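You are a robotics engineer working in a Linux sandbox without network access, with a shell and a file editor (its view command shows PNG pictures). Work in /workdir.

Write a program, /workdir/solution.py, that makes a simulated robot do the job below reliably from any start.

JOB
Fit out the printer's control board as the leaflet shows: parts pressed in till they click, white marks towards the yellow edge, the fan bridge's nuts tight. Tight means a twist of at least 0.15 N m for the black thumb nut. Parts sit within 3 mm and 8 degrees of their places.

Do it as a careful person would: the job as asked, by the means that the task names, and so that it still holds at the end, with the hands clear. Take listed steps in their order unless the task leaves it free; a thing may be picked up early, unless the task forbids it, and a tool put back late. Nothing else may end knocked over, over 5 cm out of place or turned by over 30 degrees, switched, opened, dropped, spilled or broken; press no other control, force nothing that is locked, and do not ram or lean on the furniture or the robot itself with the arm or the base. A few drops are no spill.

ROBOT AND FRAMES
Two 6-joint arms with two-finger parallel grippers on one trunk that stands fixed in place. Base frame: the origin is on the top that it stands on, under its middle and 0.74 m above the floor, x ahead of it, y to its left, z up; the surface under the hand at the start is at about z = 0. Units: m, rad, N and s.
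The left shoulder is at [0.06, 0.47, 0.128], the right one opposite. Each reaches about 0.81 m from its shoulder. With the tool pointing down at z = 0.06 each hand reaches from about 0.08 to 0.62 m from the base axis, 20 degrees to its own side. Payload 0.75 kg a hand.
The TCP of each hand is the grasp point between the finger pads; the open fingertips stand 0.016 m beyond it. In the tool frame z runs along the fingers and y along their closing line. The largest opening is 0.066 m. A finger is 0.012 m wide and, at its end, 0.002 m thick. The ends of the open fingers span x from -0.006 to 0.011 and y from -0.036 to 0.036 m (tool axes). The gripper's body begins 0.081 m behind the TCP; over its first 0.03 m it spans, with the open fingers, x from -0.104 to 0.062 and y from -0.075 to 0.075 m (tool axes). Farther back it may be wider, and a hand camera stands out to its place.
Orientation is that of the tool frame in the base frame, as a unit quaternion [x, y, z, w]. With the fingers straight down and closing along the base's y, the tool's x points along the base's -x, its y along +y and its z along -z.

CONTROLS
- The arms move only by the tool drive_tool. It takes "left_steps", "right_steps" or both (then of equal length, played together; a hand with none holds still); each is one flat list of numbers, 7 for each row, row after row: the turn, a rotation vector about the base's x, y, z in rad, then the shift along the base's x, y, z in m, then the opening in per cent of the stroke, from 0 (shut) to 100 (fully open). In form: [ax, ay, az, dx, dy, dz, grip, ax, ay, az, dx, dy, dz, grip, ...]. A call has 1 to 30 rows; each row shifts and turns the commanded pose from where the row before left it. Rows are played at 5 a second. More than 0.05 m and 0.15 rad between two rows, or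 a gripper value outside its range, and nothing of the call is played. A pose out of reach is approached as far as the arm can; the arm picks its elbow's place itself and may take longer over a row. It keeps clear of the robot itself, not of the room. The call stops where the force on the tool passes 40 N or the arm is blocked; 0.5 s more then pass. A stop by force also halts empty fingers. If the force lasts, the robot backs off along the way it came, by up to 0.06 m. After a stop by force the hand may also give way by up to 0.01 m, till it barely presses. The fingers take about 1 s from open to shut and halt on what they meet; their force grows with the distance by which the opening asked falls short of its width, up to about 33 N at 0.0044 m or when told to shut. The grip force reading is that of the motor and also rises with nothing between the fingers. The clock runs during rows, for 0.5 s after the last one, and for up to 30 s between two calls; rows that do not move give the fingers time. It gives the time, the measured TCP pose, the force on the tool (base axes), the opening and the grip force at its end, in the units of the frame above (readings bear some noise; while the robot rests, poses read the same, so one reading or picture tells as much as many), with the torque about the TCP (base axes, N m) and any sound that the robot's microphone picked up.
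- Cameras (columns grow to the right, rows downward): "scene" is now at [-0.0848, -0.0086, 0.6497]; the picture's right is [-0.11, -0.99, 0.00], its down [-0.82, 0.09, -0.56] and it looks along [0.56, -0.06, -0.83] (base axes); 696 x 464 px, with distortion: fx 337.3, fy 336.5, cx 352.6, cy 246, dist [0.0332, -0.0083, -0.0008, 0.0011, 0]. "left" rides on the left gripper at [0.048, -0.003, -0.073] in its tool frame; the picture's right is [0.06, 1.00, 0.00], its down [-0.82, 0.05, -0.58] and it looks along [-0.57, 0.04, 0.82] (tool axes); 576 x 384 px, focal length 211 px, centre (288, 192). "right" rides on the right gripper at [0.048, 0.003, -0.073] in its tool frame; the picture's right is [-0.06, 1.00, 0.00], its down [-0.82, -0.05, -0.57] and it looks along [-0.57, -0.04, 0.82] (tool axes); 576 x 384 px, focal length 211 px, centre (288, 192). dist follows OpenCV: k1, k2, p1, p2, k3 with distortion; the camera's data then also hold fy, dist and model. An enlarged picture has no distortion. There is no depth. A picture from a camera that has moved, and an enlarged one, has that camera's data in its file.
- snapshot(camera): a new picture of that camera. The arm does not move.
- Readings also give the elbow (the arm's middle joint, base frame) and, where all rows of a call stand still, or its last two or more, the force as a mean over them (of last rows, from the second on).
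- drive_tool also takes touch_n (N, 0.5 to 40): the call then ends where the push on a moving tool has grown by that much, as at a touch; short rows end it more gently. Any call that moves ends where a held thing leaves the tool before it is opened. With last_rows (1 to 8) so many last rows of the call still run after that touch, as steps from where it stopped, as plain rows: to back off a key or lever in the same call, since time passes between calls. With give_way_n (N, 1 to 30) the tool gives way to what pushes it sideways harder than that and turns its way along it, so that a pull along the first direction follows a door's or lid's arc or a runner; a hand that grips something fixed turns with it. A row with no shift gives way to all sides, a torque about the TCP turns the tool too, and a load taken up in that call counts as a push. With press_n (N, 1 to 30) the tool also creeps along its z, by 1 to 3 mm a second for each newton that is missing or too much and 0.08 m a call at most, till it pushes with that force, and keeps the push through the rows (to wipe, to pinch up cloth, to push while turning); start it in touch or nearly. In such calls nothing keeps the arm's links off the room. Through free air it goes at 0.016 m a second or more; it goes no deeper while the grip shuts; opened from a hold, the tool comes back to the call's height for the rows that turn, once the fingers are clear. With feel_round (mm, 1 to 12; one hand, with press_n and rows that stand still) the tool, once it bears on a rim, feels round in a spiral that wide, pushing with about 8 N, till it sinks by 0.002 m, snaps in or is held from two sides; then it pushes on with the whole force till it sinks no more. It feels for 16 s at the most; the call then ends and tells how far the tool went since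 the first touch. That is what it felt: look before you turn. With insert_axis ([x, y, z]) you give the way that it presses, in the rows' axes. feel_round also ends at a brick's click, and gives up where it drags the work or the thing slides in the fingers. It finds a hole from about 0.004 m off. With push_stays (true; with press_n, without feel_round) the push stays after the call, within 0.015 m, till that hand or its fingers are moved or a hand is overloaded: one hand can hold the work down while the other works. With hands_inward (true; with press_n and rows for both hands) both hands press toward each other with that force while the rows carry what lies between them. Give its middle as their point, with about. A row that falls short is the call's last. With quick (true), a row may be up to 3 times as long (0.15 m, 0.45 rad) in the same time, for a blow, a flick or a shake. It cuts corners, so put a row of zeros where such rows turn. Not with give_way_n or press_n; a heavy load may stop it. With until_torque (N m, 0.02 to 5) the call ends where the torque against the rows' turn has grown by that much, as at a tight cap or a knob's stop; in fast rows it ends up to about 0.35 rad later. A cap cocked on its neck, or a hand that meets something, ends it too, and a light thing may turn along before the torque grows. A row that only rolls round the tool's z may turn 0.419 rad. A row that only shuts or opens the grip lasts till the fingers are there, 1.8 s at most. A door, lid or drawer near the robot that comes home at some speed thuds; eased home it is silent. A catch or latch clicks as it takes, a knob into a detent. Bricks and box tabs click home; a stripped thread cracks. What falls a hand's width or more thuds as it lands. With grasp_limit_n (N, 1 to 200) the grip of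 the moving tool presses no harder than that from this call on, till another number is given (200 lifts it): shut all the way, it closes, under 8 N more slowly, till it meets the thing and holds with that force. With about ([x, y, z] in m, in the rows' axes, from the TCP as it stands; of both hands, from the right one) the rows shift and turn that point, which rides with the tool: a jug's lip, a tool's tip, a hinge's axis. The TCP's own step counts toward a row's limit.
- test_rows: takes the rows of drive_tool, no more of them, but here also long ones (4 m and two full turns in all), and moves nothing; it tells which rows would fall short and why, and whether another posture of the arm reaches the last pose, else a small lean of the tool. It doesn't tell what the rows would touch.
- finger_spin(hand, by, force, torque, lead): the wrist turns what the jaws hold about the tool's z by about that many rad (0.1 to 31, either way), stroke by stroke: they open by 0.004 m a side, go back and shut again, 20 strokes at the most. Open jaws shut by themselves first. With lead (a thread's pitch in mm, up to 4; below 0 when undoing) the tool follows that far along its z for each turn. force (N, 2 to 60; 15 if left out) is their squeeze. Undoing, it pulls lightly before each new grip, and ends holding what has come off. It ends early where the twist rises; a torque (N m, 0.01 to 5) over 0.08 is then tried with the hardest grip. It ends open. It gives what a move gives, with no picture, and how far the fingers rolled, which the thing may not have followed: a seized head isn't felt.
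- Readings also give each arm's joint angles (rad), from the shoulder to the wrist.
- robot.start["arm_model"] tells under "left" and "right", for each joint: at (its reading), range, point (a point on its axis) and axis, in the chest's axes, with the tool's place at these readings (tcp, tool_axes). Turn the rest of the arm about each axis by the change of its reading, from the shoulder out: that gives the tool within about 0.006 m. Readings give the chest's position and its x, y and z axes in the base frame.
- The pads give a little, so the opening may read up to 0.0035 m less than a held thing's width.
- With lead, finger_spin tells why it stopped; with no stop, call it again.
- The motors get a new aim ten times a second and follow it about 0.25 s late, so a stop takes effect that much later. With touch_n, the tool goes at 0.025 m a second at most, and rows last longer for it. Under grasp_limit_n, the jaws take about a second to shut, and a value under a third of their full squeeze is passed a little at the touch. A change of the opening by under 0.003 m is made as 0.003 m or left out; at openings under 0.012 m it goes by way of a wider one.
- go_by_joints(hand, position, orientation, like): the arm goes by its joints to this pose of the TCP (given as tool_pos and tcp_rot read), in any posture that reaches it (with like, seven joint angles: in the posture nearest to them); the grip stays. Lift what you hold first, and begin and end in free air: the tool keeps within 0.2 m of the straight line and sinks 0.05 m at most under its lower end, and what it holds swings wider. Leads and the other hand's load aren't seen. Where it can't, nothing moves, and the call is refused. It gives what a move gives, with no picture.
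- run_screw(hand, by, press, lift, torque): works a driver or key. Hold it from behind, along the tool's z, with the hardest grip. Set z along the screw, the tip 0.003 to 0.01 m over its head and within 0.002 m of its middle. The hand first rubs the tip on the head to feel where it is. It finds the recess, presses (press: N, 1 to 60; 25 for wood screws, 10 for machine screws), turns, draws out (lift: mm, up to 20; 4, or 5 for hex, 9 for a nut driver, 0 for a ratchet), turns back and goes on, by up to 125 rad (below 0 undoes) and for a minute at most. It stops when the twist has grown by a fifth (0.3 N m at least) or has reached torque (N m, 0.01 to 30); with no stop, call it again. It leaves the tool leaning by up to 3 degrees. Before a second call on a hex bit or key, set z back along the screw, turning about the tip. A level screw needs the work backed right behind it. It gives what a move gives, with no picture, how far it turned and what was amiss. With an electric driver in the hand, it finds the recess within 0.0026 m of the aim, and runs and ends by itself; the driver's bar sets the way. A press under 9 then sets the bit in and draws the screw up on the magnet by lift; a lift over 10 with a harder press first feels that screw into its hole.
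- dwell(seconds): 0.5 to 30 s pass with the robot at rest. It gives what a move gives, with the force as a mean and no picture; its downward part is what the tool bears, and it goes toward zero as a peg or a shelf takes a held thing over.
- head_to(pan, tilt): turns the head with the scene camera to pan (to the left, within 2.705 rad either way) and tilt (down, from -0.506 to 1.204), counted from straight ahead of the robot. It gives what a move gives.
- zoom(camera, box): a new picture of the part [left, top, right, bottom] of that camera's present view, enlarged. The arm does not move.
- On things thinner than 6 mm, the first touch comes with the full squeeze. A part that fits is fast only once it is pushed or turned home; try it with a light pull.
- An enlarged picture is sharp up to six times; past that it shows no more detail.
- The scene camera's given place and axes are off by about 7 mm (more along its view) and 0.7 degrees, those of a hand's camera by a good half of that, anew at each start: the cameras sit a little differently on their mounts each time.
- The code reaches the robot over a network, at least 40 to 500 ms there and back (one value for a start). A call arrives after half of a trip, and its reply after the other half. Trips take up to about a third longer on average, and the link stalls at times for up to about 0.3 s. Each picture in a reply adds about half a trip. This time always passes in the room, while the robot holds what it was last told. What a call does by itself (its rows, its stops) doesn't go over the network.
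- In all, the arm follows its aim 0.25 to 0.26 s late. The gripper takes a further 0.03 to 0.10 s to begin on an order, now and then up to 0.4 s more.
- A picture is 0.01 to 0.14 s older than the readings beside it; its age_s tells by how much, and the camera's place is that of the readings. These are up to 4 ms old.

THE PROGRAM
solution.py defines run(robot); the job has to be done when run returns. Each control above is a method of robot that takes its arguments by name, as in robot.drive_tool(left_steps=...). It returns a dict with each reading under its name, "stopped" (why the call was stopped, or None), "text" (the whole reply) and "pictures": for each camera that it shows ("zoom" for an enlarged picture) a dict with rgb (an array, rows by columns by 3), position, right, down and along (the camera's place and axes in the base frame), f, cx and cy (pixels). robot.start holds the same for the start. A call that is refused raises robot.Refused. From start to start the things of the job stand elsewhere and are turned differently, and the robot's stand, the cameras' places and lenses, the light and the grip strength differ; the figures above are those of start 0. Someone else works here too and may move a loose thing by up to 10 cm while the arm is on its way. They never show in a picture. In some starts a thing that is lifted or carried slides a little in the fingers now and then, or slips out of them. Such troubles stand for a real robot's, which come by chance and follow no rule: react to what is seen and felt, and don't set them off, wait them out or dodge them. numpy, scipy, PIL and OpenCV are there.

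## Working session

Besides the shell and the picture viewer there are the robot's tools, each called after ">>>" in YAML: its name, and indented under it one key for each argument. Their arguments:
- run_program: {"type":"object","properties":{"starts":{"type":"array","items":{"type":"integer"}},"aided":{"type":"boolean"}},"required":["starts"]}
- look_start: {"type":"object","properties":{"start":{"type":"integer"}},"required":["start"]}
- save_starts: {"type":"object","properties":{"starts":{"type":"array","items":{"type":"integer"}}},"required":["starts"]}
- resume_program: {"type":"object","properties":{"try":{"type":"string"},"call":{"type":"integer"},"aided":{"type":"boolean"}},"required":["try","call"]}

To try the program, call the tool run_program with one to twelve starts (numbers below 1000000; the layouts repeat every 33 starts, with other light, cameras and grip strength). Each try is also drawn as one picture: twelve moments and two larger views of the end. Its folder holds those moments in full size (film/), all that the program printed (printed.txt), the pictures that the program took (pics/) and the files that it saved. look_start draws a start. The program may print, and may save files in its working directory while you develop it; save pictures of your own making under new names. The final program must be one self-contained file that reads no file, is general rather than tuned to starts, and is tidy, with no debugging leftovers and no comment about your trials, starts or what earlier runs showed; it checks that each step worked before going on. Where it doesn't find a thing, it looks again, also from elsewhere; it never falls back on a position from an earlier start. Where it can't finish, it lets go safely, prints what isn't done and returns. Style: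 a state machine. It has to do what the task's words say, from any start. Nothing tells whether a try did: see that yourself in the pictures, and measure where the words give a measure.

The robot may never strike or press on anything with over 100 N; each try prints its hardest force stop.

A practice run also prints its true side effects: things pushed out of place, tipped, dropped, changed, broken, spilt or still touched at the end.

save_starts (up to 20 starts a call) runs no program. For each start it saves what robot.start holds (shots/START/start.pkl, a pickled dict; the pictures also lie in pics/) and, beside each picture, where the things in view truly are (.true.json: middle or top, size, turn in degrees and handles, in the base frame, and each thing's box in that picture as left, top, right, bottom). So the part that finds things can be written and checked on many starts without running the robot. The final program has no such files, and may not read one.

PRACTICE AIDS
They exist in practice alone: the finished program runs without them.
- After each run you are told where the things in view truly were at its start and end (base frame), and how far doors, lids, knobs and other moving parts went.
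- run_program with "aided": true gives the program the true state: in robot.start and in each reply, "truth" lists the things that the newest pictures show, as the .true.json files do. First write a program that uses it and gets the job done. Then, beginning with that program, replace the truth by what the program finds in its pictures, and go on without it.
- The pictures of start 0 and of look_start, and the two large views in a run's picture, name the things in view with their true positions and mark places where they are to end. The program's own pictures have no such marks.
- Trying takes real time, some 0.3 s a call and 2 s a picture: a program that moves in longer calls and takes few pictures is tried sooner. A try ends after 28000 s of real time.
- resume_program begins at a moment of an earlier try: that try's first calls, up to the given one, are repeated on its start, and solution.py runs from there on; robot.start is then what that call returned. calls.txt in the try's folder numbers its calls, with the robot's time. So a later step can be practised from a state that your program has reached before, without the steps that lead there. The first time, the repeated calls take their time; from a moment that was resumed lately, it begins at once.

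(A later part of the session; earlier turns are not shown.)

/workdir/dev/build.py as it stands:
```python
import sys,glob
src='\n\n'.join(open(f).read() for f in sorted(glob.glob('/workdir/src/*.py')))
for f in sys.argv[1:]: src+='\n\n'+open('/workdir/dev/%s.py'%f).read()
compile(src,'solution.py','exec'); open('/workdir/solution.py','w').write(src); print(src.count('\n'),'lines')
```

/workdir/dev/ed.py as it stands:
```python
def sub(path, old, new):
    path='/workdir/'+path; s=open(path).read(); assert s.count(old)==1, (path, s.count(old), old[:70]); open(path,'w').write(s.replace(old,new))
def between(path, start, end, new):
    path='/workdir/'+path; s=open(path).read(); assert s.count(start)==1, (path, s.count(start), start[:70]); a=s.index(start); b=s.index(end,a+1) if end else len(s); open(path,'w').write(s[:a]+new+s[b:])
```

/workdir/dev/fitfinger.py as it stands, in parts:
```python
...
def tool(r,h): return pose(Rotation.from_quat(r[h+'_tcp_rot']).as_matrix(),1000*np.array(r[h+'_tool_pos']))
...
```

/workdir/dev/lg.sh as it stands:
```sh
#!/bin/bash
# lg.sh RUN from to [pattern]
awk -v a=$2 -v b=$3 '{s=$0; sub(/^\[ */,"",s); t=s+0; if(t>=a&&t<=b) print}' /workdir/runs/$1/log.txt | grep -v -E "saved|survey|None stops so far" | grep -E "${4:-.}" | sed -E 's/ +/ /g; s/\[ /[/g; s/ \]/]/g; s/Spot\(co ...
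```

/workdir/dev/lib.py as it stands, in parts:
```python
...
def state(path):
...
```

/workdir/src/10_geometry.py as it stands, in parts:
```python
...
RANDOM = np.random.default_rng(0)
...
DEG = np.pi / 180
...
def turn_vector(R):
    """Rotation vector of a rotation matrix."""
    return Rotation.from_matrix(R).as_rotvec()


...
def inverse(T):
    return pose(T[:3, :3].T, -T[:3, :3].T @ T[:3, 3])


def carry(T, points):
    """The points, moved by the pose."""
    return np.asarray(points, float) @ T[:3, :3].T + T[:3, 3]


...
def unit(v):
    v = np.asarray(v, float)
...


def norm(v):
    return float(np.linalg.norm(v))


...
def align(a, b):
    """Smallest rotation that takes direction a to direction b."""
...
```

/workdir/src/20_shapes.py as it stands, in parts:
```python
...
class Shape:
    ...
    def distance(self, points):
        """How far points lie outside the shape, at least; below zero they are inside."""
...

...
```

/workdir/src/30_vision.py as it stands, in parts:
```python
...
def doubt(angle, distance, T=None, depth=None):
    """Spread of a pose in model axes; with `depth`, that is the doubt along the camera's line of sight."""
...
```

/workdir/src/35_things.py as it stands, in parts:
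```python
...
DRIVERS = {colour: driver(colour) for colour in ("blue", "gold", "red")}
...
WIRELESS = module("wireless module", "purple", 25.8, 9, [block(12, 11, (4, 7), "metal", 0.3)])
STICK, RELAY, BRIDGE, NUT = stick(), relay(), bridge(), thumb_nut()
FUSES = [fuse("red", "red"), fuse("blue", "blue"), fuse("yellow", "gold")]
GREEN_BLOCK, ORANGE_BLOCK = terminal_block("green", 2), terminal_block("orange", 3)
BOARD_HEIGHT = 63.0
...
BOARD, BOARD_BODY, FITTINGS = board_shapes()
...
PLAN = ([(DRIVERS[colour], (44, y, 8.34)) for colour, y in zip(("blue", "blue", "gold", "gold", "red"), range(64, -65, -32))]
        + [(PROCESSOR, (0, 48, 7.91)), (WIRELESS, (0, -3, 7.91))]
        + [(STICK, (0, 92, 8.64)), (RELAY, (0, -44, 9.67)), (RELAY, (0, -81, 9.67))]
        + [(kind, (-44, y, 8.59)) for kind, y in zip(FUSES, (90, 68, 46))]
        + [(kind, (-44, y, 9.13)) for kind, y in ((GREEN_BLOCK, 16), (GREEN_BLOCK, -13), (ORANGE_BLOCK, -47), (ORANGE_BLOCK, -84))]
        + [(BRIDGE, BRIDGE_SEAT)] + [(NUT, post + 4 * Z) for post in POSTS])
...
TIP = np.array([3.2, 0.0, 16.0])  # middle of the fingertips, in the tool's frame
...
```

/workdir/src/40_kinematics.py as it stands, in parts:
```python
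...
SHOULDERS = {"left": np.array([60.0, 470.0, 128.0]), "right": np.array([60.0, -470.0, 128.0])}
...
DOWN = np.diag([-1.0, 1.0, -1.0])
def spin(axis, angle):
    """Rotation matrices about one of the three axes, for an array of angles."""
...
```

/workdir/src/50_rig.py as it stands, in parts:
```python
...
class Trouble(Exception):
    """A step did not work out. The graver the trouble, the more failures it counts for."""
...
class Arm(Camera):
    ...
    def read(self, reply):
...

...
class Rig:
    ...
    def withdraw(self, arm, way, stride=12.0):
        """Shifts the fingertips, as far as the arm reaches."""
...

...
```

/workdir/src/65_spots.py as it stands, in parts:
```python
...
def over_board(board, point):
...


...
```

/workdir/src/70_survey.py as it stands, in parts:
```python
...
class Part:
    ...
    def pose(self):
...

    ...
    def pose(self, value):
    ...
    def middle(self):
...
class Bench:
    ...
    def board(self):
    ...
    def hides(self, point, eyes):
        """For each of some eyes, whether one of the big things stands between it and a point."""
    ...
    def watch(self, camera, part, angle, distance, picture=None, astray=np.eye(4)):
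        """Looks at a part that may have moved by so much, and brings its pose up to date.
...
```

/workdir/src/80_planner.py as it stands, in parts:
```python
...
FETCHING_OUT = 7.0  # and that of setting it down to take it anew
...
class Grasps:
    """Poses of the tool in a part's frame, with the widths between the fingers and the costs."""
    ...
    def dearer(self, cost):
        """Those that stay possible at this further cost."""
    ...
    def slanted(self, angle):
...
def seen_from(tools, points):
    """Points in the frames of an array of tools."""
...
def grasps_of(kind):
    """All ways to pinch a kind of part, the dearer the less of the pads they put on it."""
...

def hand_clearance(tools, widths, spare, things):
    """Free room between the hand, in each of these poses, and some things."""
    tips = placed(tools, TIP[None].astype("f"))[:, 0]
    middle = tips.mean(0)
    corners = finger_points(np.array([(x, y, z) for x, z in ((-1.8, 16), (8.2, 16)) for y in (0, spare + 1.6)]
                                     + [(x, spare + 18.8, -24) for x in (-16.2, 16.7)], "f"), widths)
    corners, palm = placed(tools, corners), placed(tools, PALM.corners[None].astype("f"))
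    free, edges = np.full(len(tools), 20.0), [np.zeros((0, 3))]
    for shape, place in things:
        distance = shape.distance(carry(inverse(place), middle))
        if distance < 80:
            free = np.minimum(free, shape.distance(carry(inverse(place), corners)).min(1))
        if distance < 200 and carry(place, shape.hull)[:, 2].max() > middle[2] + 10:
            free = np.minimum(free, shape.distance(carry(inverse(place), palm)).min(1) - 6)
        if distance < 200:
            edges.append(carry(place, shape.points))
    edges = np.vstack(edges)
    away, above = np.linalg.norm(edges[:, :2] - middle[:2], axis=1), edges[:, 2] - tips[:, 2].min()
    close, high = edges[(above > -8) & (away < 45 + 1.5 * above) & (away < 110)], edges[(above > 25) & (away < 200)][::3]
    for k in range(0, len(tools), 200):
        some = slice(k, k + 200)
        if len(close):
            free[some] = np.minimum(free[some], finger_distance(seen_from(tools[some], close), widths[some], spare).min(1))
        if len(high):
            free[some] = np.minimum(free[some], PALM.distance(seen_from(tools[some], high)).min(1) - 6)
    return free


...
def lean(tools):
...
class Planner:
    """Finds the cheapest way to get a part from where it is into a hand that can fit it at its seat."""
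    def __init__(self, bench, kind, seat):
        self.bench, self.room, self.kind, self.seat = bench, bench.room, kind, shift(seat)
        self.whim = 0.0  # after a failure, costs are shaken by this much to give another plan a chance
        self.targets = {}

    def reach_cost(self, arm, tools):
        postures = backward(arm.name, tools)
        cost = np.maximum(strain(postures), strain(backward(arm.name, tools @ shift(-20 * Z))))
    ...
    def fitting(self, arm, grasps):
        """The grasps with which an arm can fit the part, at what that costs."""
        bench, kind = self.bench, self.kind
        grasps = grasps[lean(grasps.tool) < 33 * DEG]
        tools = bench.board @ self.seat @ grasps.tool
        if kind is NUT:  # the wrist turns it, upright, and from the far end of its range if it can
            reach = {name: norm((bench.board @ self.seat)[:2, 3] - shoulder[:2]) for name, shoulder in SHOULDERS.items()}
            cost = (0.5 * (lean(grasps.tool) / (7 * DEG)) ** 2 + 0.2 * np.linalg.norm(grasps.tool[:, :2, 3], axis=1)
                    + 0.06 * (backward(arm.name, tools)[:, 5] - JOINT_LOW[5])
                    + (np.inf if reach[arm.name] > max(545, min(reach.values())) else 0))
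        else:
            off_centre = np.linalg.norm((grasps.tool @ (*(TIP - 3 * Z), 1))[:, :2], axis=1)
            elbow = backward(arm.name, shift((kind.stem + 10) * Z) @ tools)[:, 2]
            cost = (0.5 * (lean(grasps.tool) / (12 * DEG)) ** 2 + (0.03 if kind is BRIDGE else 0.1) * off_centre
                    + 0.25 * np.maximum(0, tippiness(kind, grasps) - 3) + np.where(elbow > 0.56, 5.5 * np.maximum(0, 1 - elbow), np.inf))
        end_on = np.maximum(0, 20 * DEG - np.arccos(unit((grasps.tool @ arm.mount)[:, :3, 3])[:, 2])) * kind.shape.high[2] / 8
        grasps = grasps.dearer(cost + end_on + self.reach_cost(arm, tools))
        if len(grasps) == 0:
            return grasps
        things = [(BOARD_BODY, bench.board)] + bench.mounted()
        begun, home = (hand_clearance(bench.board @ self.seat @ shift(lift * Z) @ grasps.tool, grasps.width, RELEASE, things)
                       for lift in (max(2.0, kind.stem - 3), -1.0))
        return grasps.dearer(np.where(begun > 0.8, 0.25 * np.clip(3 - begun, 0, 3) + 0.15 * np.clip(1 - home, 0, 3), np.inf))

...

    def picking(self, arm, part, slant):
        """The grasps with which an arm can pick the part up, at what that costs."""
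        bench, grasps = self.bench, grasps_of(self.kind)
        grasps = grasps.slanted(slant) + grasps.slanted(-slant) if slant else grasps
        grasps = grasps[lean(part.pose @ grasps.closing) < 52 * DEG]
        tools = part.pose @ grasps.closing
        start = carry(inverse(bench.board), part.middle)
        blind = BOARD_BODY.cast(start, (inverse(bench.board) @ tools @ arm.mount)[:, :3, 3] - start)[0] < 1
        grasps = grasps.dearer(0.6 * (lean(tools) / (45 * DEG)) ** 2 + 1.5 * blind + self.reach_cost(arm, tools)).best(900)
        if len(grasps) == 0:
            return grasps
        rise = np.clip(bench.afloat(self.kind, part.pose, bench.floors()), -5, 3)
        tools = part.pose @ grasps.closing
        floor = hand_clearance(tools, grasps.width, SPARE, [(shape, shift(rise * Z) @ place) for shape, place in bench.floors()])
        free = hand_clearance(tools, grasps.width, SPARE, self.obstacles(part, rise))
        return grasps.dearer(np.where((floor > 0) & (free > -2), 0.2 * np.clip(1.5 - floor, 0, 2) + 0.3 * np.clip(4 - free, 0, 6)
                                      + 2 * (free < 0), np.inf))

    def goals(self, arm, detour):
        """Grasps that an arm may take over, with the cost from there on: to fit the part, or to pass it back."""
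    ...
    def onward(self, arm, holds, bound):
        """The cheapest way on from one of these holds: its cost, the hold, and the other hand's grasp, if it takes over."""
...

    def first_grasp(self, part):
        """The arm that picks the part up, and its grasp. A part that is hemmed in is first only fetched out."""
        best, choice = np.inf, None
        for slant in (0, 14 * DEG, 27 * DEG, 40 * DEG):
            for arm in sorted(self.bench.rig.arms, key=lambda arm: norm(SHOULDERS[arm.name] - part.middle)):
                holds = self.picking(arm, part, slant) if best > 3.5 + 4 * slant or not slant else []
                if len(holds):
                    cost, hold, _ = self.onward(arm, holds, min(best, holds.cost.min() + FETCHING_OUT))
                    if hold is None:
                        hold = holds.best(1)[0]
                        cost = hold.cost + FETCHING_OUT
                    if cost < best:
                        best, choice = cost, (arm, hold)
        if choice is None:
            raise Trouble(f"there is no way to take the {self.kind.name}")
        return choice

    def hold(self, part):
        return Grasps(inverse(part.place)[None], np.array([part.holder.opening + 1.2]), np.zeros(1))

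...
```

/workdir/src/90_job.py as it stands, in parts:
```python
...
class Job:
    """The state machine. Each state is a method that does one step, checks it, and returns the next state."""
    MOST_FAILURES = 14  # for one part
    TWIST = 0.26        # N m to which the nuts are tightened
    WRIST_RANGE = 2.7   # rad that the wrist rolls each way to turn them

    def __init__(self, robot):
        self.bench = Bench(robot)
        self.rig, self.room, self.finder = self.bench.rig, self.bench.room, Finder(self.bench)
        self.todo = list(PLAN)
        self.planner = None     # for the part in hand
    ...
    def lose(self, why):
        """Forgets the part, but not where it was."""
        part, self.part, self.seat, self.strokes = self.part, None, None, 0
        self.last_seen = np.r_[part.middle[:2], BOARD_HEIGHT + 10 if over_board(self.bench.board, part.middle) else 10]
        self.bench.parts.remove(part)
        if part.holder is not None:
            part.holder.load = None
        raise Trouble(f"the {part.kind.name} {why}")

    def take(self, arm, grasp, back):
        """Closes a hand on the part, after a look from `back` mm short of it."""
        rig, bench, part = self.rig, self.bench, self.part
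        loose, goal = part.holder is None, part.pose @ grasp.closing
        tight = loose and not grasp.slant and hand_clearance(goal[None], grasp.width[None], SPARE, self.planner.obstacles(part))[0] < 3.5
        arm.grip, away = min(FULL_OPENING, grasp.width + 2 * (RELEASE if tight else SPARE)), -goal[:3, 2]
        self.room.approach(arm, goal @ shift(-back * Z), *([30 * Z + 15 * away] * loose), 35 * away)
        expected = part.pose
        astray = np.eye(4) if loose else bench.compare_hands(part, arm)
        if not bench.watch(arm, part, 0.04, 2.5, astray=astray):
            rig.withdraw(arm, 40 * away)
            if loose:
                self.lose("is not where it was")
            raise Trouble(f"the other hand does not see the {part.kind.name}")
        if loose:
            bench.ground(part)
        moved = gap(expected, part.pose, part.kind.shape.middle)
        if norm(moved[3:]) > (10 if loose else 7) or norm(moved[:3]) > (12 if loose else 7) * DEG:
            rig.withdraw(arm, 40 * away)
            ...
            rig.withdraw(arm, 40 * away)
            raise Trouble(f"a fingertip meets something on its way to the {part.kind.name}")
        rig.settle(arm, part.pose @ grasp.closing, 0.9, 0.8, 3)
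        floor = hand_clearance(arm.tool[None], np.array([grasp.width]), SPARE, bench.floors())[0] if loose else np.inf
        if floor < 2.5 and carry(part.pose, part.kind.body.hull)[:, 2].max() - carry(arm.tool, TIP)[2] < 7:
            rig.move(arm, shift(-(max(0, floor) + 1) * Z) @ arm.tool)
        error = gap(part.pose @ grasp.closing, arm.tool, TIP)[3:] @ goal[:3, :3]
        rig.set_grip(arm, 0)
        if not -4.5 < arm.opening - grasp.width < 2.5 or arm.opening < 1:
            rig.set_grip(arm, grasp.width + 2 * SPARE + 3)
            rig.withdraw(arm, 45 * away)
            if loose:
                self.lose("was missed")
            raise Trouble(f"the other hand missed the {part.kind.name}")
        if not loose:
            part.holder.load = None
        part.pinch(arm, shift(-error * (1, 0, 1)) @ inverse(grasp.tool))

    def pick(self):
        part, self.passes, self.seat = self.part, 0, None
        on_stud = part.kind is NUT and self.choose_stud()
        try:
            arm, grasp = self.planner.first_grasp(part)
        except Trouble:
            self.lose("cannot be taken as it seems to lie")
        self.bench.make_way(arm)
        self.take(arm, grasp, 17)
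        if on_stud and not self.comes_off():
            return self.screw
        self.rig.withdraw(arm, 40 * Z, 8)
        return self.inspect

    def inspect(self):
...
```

```bash
cd /workdir && cat > /tmp/e.py <<'E'
exec(open('/workdir/dev/ed.py').read())
P='src/80_planner.py'
sub(P,'''def hand_clearance(tools, widths, spare, things):''','''def snatches(part, count=6000):
    """Pinches at random across whatever a part offers, the dearer the more it would wedge out of them."""
    body, tools = part.kind.body, np.tile(np.eye(4), (count, 1, 1))
    yaw, pitch, roll = RANDOM.uniform(-1, 1, (3, count)) * np.array([[180], [50], [25]]) * DEG
    tools[:, :3, :3] = part.pose[:3, :3].T @ spin(2, yaw) @ spin(1, pitch) @ spin(0, roll) @ DOWN
    tools[:, :3, 3] = RANDOM.uniform(body.low, body.high, (count, 3)) - tools[:, :3, :3] @ TIP
    own = seen_from(tools, body.points)
    outside = np.maximum(np.abs(own[..., 0] - TIP[0]) - 5 - 0.28 * (TIP[2] - own[..., 2]), own[..., 2] - TIP[2])
    (inner_low, inner_high), (low, high) = (
        (np.where(outside < margin, own[..., 1], 99).min(1), np.where(outside < margin, own[..., 1], -99).max(1)) for margin in (-2.5, 2))
    tools[:, :3, 3] += tools[:, :3, 1] * (low + high)[:, None] / 2
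    taper = (high - low) - (inner_high - inner_low)
    return Grasps(tools, high - low, 2.5 + 0.4 * taper)[(taper < 5) & (inner_high - inner_low > 4)]


def hand_clearance(tools, widths, spare, things):''')
sub(P,'''        self.targets = {}

    def reach_cost''','''        self.targets = {}
        self.tried = []  # the tool's poses in which picking the part up has been tried

    def reach_cost''')
between(P,'''    def picking(self, arm, part, slant):''','''        if len(grasps) == 0:
            return grasps
        rise =''','''    def picking(self, arm, part, grasps):
        """Those of some grasps with which an arm can pick the part up, at what that costs."""
        bench = self.bench
        grasps = grasps[lean(part.pose @ grasps.closing) < 52 * DEG]
        tools = part.pose @ grasps.closing
        again = sum((np.linalg.norm(tools[:, :3, 3] - T[:3, 3], axis=1) < 15) & ((tools * T)[:, :3, :3].sum((1, 2)) > 2.8) for T in self.tried)
        blind = bench.hides(part.middle, (tools @ arm.mount)[:, :3, 3])
        grasps = grasps.dearer(0.6 * (lean(tools) / (45 * DEG)) ** 2 + 1.5 * blind + 0.7 * again + self.reach_cost(arm, tools)).best(900)
''')
between(P,'''    def first_grasp(self, part):''','''    def hold(self, part):''','''    def ways_to_take(self, part):
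        """Sets of grasps, each more awkward than the last."""
        grasps = grasps_of(self.kind)
        yield grasps
        if self.kind is not BRIDGE:
            yield from (grasps.slanted(slant) + grasps.slanted(-slant) for slant in (14 * DEG, 27 * DEG))
            yield snatches(part)

    def first_grasp(self, part):
        """The arm that picks the part up, and its grasp. A part that is hemmed in is first only fetched out."""
        best, choice = np.inf, None
        for awkward, grasps in enumerate(self.ways_to_take(part)):
            for arm in sorted(self.bench.rig.arms, key=lambda arm: norm(SHOULDERS[arm.name] - part.middle)):
                holds = self.picking(arm, part, grasps)
                if len(holds):
                    cost, hold, _ = self.onward(arm, holds, min(best, holds.cost.min() + FETCHING_OUT))
                    if hold is None:
                        hold = holds.best(1)[0]
                        cost = hold.cost + FETCHING_OUT
                    if cost < best:
                        best, choice = cost, (arm, hold)
            if best < 4.5 + awkward:
                break
        if choice is None:
            raise Trouble(f"there is no way to take the {self.kind.name}")
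        self.tried.append(part.pose @ choice[1].closing)
        return choice

''')
J='src/90_job.py'
sub(J,'''        self.last_seen = np.r_[part.middle[:2], BOARD_HEIGHT + 10 if over_board(self.bench.board, part.middle) else 10]
''','''        on_board = over_board(self.bench.board, part.middle) and part.middle[2] > BOARD_HEIGHT - 10
        self.last_seen = np.r_[part.middle[:2], 10 + BOARD_HEIGHT * on_board]
''')
sub(J,'''        if not bench.watch(arm, part, 0.04, 2.5, astray=astray):
''','''        if not bench.watch(arm, part, 0.04, 2.5, astray=astray) and not bench.hides(part.middle, arm.pose[None, :3, 3])[0]:
''')
sub(J,'''        if not -4.5 < arm.opening - grasp.width < 2.5 or arm.opening < 1:
''','''        any_hold = loose and part.kind is not BRIDGE and part.middle[2] < BOARD_HEIGHT
        if not max(1.0, 2.0 if any_hold else grasp.width - 4.5) < arm.opening < grasp.width + 2.5:
''')
E
python3 /tmp/e.py; cat > dev/hemmed.py <<'E'
exec(open('/workdir/dev/lib.py').read())
run=sys.argv[1]; N=int(sys.argv[2])
job=state(run+'/state_3.pkl'); b=job.bench; rng=np.random.default_rng(1)
kinds=[DRIVERS['gold'],RELAY,FUSES[0],WIRELESS,ORANGE_BLOCK,NUT,STICK]
print('board',b.board[:3,3])
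for t in range(N):
    kind=kinds[t%len(kinds)]; pl=ConvexHull(kind.body.hull).equations; h=-pl@(*kind.shape.middle,1)
    w=np.exp(-(h-h.min())/3); n=pl[rng.choice(len(pl),p=w/w.sum()),:3]
    R=spin(2,rng.uniform(-3.14,3.14))@align(n,-Z); H=kind.body.hull@R.T
    side=rng.integers(4); d=rng.uniform(0,6); p=np.array([rng.uniform(-61,65),rng.uniform(-103,103),-55-H[:,2].min()])
    if side==0: p[0]=65+d-H[:,0].min()
    if side==1: p[0]=-61-d-H[:,0].max()
    if side==2: p[1]=103.5+d-H[:,1].min()
    if side==3: p[1]=-103.5-d-H[:,1].max()
    part=Part(kind,b.board@pose(R,p),doubt(0.02,1)**2); seat=[s for k,s in PLAN if k is kind][-1]
    P=Planner(b,kind,seat); t0=time.time(); out=[]
    for g in P.ways_to_take(part):
        out.append(min(P.picking(a,part,g).cost.min(initial=99) for a in b.rig.arms))
    print('%-22s'%kind.name,['back','front','left','right'][side],'d %.0f'%d,part.middle.round(),np.round(out,1),'%.1fs'%(time.time()-t0))
E
python3 dev/hemmed.py 039_start52 42
```

```text
board [341.15 -47.41  62.12]
gold driver            back d 6 [425. -69.  15.] [ 3.5  4.5 99.   3.2] 0.8s
relay                  back d 3 [431.   8.  18.] [5.4 2.7 3.  4.9] 0.8s
red fuse               front d 2 [ 265. -121.   10.] [ 3.  99.  99.   4.4] 0.6s
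wireless module        right d 2 [ 374. -166.   15.] [99.   4.   2.9  3. ] 0.7s
orange terminal block  left d 4 [348.  72.  18.] [0.2 1.4 2.7 2.6] 0.8s
thumb nut              right d 3 [ 294. -166.   14.] [0.6 1.7 3.2 3. ] 0.6s
stick                  right d 0 [ 338. -171.   11.] [ 0.8  2.5 99.   3.8] 0.7s
gold driver            right d 5 [ 359. -171.   16.] [1.2 1.6 2.9 2.9] 0.4s
relay                  left d 5 [292.  73.  18.] [4.5 1.7 2.4 2.6] 0.7s
red fuse               left d 1 [379.  68.   9.] [ 7.2 99.  99.  99. ] 0.3s
wireless module        left d 5 [340.  77.  15.] [2.8 2.8 3.9 2.9] 0.5s
orange terminal block  right d 4 [ 388. -166.   19.] [0.8 1.5 2.4 3.1] 0.5s
thumb nut              right d 6 [ 299. -169.   14.] [0.2 1.3 3.2 2.6] 0.6s
stick                  right d 4 [ 277. -172.   16.] [0.1 1.2 2.3 2.5] 0.4s
gold driver            front d 4 [261.   6.  16.] [0.6 1.5 2.6 2.8] 0.8s
relay                  right d 0 [ 380. -171.   15.] [0.4 1.3 2.8 2.9] 0.5s
red fuse               back d 1 [ 420. -151.   11.] [99.  99.   8.9  4.2] 0.3s
wireless module        left d 1 [360.  72.  16.] [99.   5.3  3.4  3.2] 0.5s
orange terminal block  back d 5 [428.  13.  14.] [2.7 4.4 7.2 4.1] 0.4s
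thumb nut              front d 1 [ 267. -100.   14.] [0.5 1.7 3.2 2.9] 1.0s
stick                  right d 5 [ 362. -176.   11.] [ 0.2  2.4 99.   3. ] 0.4s
gold driver            front d 4 [263. -32.  18.] [1.5 2.4 3.5 2.9] 0.6s
relay                  left d 3 [326.  78.  18.] [0.1 1.1 2.5 2.6] 0.8s
red fuse               front d 2 [267. -32.  10.] [ 1.5 99.  99.   3.3] 0.5s
wireless module        back d 5 [425.  38.  13.] [99.   2.2  4.2  5.3] 0.4s
orange terminal block  right d 0 [ 338. -163.   15.] [2.6 3.2 5.1 3.2] 0.4s
thumb nut              front d 2 [266. -42.  14.] [0.4 1.5 3.4 2.8] 1.0s
stick                  right d 2 [ 320. -174.   11.] [ 0.3  2.1 99.   2.6] 0.4s
gold driver            left d 2 [315.  69.  15.] [6.2 6.2 6.  4.2] 0.6s
relay                  back d 4 [427. -45.  15.] [1.3 1.3 2.7 3.1] 0.5s
red fuse               left d 1 [403.  71.  10.] [ 1.5  3.6 99.   4. ] 0.4s
wireless module        right d 2 [ 328. -170.   16.] [99.   3.7  5.   3.2] 0.4s
orange terminal block  left d 2 [374.  69.  18.] [0.4 1.4 2.5 2.8] 0.6s
thumb nut              right d 0 [ 318. -163.   14.] [0.6 1.7 3.2 2.8] 0.6s
stick                  back d 5 [429. -69.  11.] [99.   2.2 99.   5.1] 0.3s
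gold driver            left d 3 [333.  67.  18.] [3.  3.4 4.  2.9] 0.7s
relay                  back d 2 [422. -34.  15.] [6.2 3.8 5.9 5.1] 0.6s
red fuse               left d 4 [314.  70.  10.] [99.  99.  10.5 99. ] 0.5s
wireless module        right d 3 [ 377. -171.   16.] [99.   3.7  3.4  2.8] 0.5s
orange terminal block  right d 1 [ 368. -166.   15.] [3.1 3.1 4.2 3.1] 0.4s
thumb nut              right d 3 [ 298. -166.   14.] [0.6 1.5 3.4 2.9] 0.7s
stick                  back d 0 [ 426. -103.   11.] [ 0.9  4.4 99.   3.5] 0.5s
```

```bash
cd /workdir && cat > /tmp/e.py <<'E'
exec(open('/workdir/dev/ed.py').read())
J='src/90_job.py'
sub(J,'''        self.rig.withdraw(arm, 40 * Z, 8)
        return self.inspect
''','''        board, outline = self.bench.board, carry(part.pose, part.kind.body.points) * (1, 1, 0)
        if part.middle[2] < BOARD_HEIGHT and BOARD_BODY.distance(carry(inverse(board), outline + (BOARD_HEIGHT - 5) * Z)).min() < 2:
            self.rig.withdraw(arm, 8 * Z + 16 * unit((part.middle - board[:3, 3]) * (1, 1, 0)), 5)  # out from under the board's rim
        self.rig.withdraw(arm, 40 * Z, 8)
        return self.inspect
''')
sub(J,'MOST_FAILURES = 14','MOST_FAILURES = 20')
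E
python3 /tmp/e.py; cat > /tmp/a.py <<'E'
exec(open('/workdir/dev/lib.py').read())
job=state('039_start58/state_17.pkl'); b=job.bench
part=[p for p in b.parts if p.kind is BRIDGE][0]; print(part.middle,turn_vector(part.pose[:3,:3])/DEG,b.board[:3,3])
P=Planner(b,*PLAN[17])
for a in b.rig.arms:
    h=P.picking(a,part,grasps_of(BRIDGE)); print(a.name,len(h),h.cost.min(initial=99),len(P.goals(a,False)),P.goals(a,False).cost.min(initial=99))
    if len(h):
        c,hold,g=P.onward(a,h,20); print(c,hold and (hold.tool[:3,2],carry(hold.tool,TIP)),g and (g.tool[:3,2],carry(g.tool,TIP)))
for k in range(4):
    a,h=P.first_grasp(part); print(a.name,h.cost,h.tool[:3,2],carry(h.tool,TIP))
E
python3 /tmp/a.py; W=180 dev/lg.sh 039_start58 2030 2090
```

```text
[435.83  93.13  13.95] [-0.14  0.28 -0.02] [ 336.99 -153.77   63.69]
left 253 0.025426418233198533 0 99.0
20 None None
right 0 99.0 80 0.4718684807481453
left 0.025426418233198533 [ 0. -0. -1.] [ 0. 17.  8.]
left 0.0254264182331986 [ 0. -0. -1.] [  0. -17.   8.]
left 0.0254264182331986 [ 0. -0. -1.] [ 0. 17.  8.]
left 0.06544633497678616 [ 0. -0. -1.] [  0. -17.   8.]
[2030 #1190] settled False [0.24 -0.15 -0.02 -1.13 0.08 0.5]
[2036 #1195] push 4 F [0.92 0.78 6.61] turn [-0.11 -0.02 0.05] end [-0.52 -0.11 -5.61] open 21.7
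[2036 #1195] landed
[2036 #1196] watch right orange terminal block OK e 0.55 c 0.79 seen 251 sure 178 turned 0.1 side 0.0 depth 0.0 (raw +0.1 0.2deg) sd 1.1
[2036 #1196] sight e 0.84 seen 485 board off [0.04 0.18 -0.11] [-0.17 0.31 -1.23] => turn [0.04 0.12 0.05] end [-0.62 -0.01 -5.44]
[2038 #1197] push 9 F [1.27 1.59 14.43] turn [-0.19 -0.12 0.05] end [-0.56 -0.22 -5.62] open 21.7
[2039 #1198] reply drive_tool None heard: snap
[2039 #1198] push 14 F [1.79 1.93 16.76] turn [-0.07 -0. -0.06] end [-0.64 -0.04 -6.43] open 21.7
[2039 #1198] STATE release orange terminal block cpu 86
[2041 #1200] grip right 27.9 -> 27.7
[2043 #1201] STATE check orange terminal block cpu 86
[2043 #1202] watch right orange terminal block OK e 0.64 c 0.92 seen 251 sure 178 turned 0.5 side 0.1 depth -0.4 (raw -0.2 0.0deg) sd 0.9
[2043 #1202] placed e 0.88 [0.31 -0.43 -0.08] [-0.72 0.12 -6.02] board [336.99 -153.77]
[2043 #1202] sits [0.31 -0.43 -0.08] [-0.78 0.07 1.98]
[2045 #1203] STATE begin_part fan bridge cpu 86
[2045 #1203] STATE find fan bridge cpu 86
[2045 #1203] STATE pick fan bridge cpu 86
[2045 #1203] first grasp right z [0. 0.5 -0.87] y [-1. 0. 0.] tip [0. -9.37 8.59] w 40.0 c 1.79 lean 30 slant 14
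[2052 #1206] watch right fan bridge OK e 0.85 c 0.96 seen 571 sure 0 turned 0.2 side 1.5 depth -0.4 (raw -0.3 0.0deg) sd 0.9
[2052 #1206] afloat -1.0 -> -0.8
[2055 #1208] settled False [0.06 0.13 -0.25 -2.24 -1.17 -1.99]
[2060 #1212] settled False [0.5 -0.3 -0.15 -2.79 -2.22 -0.75]
[2063 #1214] grip right 0.0 -> 44.5
[2064 #1215] grip right 52.0 -> 52.1
[2066 #1216] TROUBLE the fan bridge was missed
[2066 #1216] STATE recover fan bridge cpu 86
[2068 #1218] STATE find fan bridge cpu 86
[2079 #1221] look around [436.97 91.88 10.]
[2083 #1223] bridge 'black', ([439.5 , 65.19, 10.]), area=1231.0) e 0.17 c 0.91 None
[2086 #1225] bridge 'black', ([441.69, 124.44, 10.]), area=1234.0) e 0.87 c 1.00 [438.68 93.2 14.68]
[2086 #1225] STATE pick fan bridge cpu 88
[2086 #1225] first grasp right z [0. 0.5 -0.87] y [-1. 0. 0.] tip [0. -9.37 8.59] w 40.0 c 1.84 lean 30 slant 14
```

```bash
cd /workdir && for r in runs/039_*; do grep -n -B3 -A2 "passed its limit" $r/log.txt | grep -v TROUBLE | sed -E 's/ +/ /g; s/\[ /[/g; s/ \]/]/g; s/^[0-9]+[-:]//' | cut -c1-170 | sed "s/^/$(basename $r | cut -c10-) /"; done | head -70
```

```text
49 [768 #465] push 9 F [3.53 9.09 13.72] turn [-0.37 -1.01 0.39] end [0.31 -0.06 -2.85] open 19.2
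49 [769 #466] push 14 F [5.54 15.26 17.06] turn [-1. -1.38 0.37] end [0.41 -0.5 -3.24] open 19.2
49 [770 #467] push 18 F [6.66 18.54 18.45] turn [-1.24 -1.65 0.39] end [0.64 -1.08 -3.82] open 19.5
49 [771 #468] reply drive_tool stopped in row 3 (right hand): the force on the tool passed its limit at 40 N (the readings are from after the stop); the commanded pose is no
49 [771 #468] push 22 F [9.84 24. 26.2] turn [-1.32 -1.57 0.4] end [0.32 -1.12 -3.74] open 19.5
49 [774 #471] risen False e 0.78
49 --
49 [808 #503] push 10 F [3.37 7.22 15.22] [331.03 96.84 80.54] open 0.0
49 [810 #504] push 17 F [4.8 11.04 23.11] [331.29 95.68 79.75] open 0.0
49 [811 #505] push 23 F [9.42 19.24 30.5] [331.27 95.66 79.35] open 0.0
49 [812 #506] reply drive_tool stopped in row 4 (right hand): the force on the tool passed its limit at 40 N (the readings are from after the stop); the commanded pose is no
49 [812 #506] push 28 F [7.84 17.79 32.25] [330.68 93.17 76.3] open 0.0
49 [816 #509] grip right 30.0 -> 30.0
54 [1674 #1091] settled True [-0.23 -0.09 0.26 -1.04 0.43 0.93]
54 [1678 #1095] settled False [-0.78 0.14 0.17 -1.16 4.1 -2.07]
54 [1679 #1096] grip right 0.0 -> 15.2
54 [1680 #1097] reply drive_tool stopped in row 3 (right hand): the force on the tool passed its limit at 40 N (the readings are from after the stop); the commanded pose is 
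54 [1680 #1097] STATE recover thumb nut cpu 61
54 [1687 #1101] board now [336.74 -3.15 62.28] [-0.09 0.24 -1.7]
55 [1001 #530] afloat 2.1 -> 1.2
55 [1003 #531] settled True [0.06 -0.32 -0.07 0.33 -0.07 -0.4]
55 [1006 #533] settled True [0.23 0.05 -0.26 -0.12 0.16 0.03]
55 [1008 #535] reply drive_tool stopped in row 1 (right hand): the force on the tool passed its limit at 40 N (the readings are from after the stop); the commanded pose is n
55 [1008 #535] grip right 0.0 -> 18.0
55 [1011 #536] STATE inspect red fuse cpu 37
58 [271 #169] push 10 F [4.37 7.14 16.87] [383.82 -127.16 89.] open 0.0
58 [273 #170] push 17 F [4.86 9.66 25.82] [383.92 -128.22 88.61] open 0.0
58 [274 #171] push 23 F [5.02 11.61 31.97] [383.73 -128.88 88.34] open 0.0
58 [276 #172] reply drive_tool stopped in row 3 (right hand): the force on the tool passed its limit at 47 N (the readings are from after the stop); the commanded pose is no
58 [276 #172] push 28 F [5.68 13.59 37.38] [384.56 -130.84 88.06] open 0.0
58 [280 #175] grip right 30.0 -> 30.0
```

```bash
cd /workdir && python3 dev/build.py debug && python3 -c "
import solution" 2>&1 | tail -3; rm -f log.txt calls.pkl pics.pkl; cp -r src bak/src_040; W=165 dev/lg.sh 039_start58 228 345 "STATE|push|sight|sits|TROUBLE|lifted|heard|first|next|placed"
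```

```text
3161 lines
[236 #140] push 4 F [3.47 4.51 8.37] turn [-0.28 -0.47 0.63] end [-0.35 -0.33 -1.18] open 12.9
[236 #141] sight e 0.66 seen 525 board off [0.04 0.02 -0.03] [0.28 -0.52 -0.67] => turn [-2.04 -0.41 0.86] end [-0.48 -0.4 -1.4]
[238 #142] push 9 F [5.52 6.17 15.5] turn [-2.2 -1. 1.22] end [-0.29 -4.66 -5.9] open 12.9
[244 #148] lifted False [-0.8 -5.07 -4.99]
[244 #148] STATE release blue driver cpu 14
[249 #151] STATE check blue driver cpu 14
[249 #152] placed e 0.71 [8.22 -1.65 -0.39] [-0.29 -0.35 -4.07] board [339.7 -152.41]
[249 #152] sits [8.22 -1.65 -0.39] [-0.47 -1.21 1.91]
[249 #152] STATE press blue driver cpu 14
[257 #158] push 10 F [1.89 5.05 17.67] [383.72 -126.78 89.3] open 0.0
[259 #159] push 17 F [2.65 8.44 28.58] [383.42 -127.41 88.89] open 0.0
[260 #160] push 23 F [4.36 11.53 36.82] [383.23 -128.47 88.31] open 0.0
[264 #163] STATE check blue driver cpu 14
[264 #164] placed e 0.70 [13.65 -0.91 -0.55] [-0.24 0.49 -3.94] board [339.7 -152.41]
[264 #164] sits [13.65 -0.91 -0.55] [-0.34 -0.93 1.94]
[264 #164] STATE press blue driver cpu 15
[271 #169] push 10 F [4.37 7.14 16.87] [383.82 -127.16 89.] open 0.0
[273 #170] push 17 F [4.86 9.66 25.82] [383.92 -128.22 88.61] open 0.0
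[274 #171] push 23 F [5.02 11.61 31.97] [383.73 -128.88 88.34] open 0.0
[276 #172] push 28 F [5.68 13.59 37.38] [384.56 -130.84 88.06] open 0.0
[280 #175] STATE check blue driver cpu 15
[280 #176] placed e 0.73 [14.76 -1.08 -0.34] [-0.25 0.54 -3.5] board [339.7 -152.41]
[280 #176] sits [14.76 -1.08 -0.34] [-0.37 -1. 2.35]
[282 #177] TROUBLE the blue driver does not sit home
[282 #177] STATE recover blue driver cpu 15
[284 #179] STATE pick blue driver cpu 15
[284 #179] first grasp right z [0. 0. -1.] y [0. 1. 0.] tip [-0.4 0. 10.9] w 12.9 c 0.16 lean 14 slant 0
[297 #186] STATE inspect blue driver cpu 15
[297 #187] next grasp (0.1) None | held z [0. 0. -1.] y [0.01 1. 0.] tip [-0.59 0.07 10.94] w 13.0 c 0.00
[297 #187] STATE insert blue driver cpu 15
[302 #190] sight e 0.80 seen 480 board off [0.16 -0.46 -0.] [-0.08 -0.75 -1.47] => turn [0.1 -0.16 0.06] end [-1.02 0.85 9.62]
[308 #195] push 4 F [0.5 1.29 12.55] turn [-0.01 -0.04 0.1] end [-0.28 0.11 0.62] open 11.8
[308 #196] sight e 0.80 seen 443 board off [0.15 -0.39 -0.06] [0.09 -0.65 -1.52] => turn [-0.11 -5.95 0.05] end [1.12 -0.02 0.52]
[310 #197] reply drive_tool None heard: snap
[310 #197] push 9 F [-0.13 1.13 12.27] turn [0.09 0.06 0.21] end [-0.31 0.08 -4.52] open 11.8
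[310 #197] STATE release blue driver cpu 16
[314 #200] STATE check blue driver cpu 16
[314 #201] placed e 0.80 [0.28 1.36 -0.27] [-0.51 0. -4.49] board [339.7 -152.41]
[314 #201] sits [0.28 1.36 -0.27] [-0.37 -0.03 1.56]
[316 #202] STATE begin_part gold driver cpu 16
[316 #202] STATE find gold driver cpu 16
[325 #206] STATE pick gold driver cpu 17
[325 #206] first grasp left z [0. 1. 0.] y [1. 0. 0.] tip [0. 0.8 2.3] w 21.4 c 1.21 lean 6 slant 0
[341 #216] STATE inspect gold driver cpu 17
[341 #217] next grasp (1.1) z [0. 0. -1.] y [0. 1. 0.] tip [-0.4 0. 8.4] w 12.9 c 0.08 | held z [-0.01 1. 0.] y [1. 0.01 0.] tip [-0.02 -0.29 1.86] w 21.3 c 0.00
[341 #217] STATE hand_over gold driver cpu 18
```

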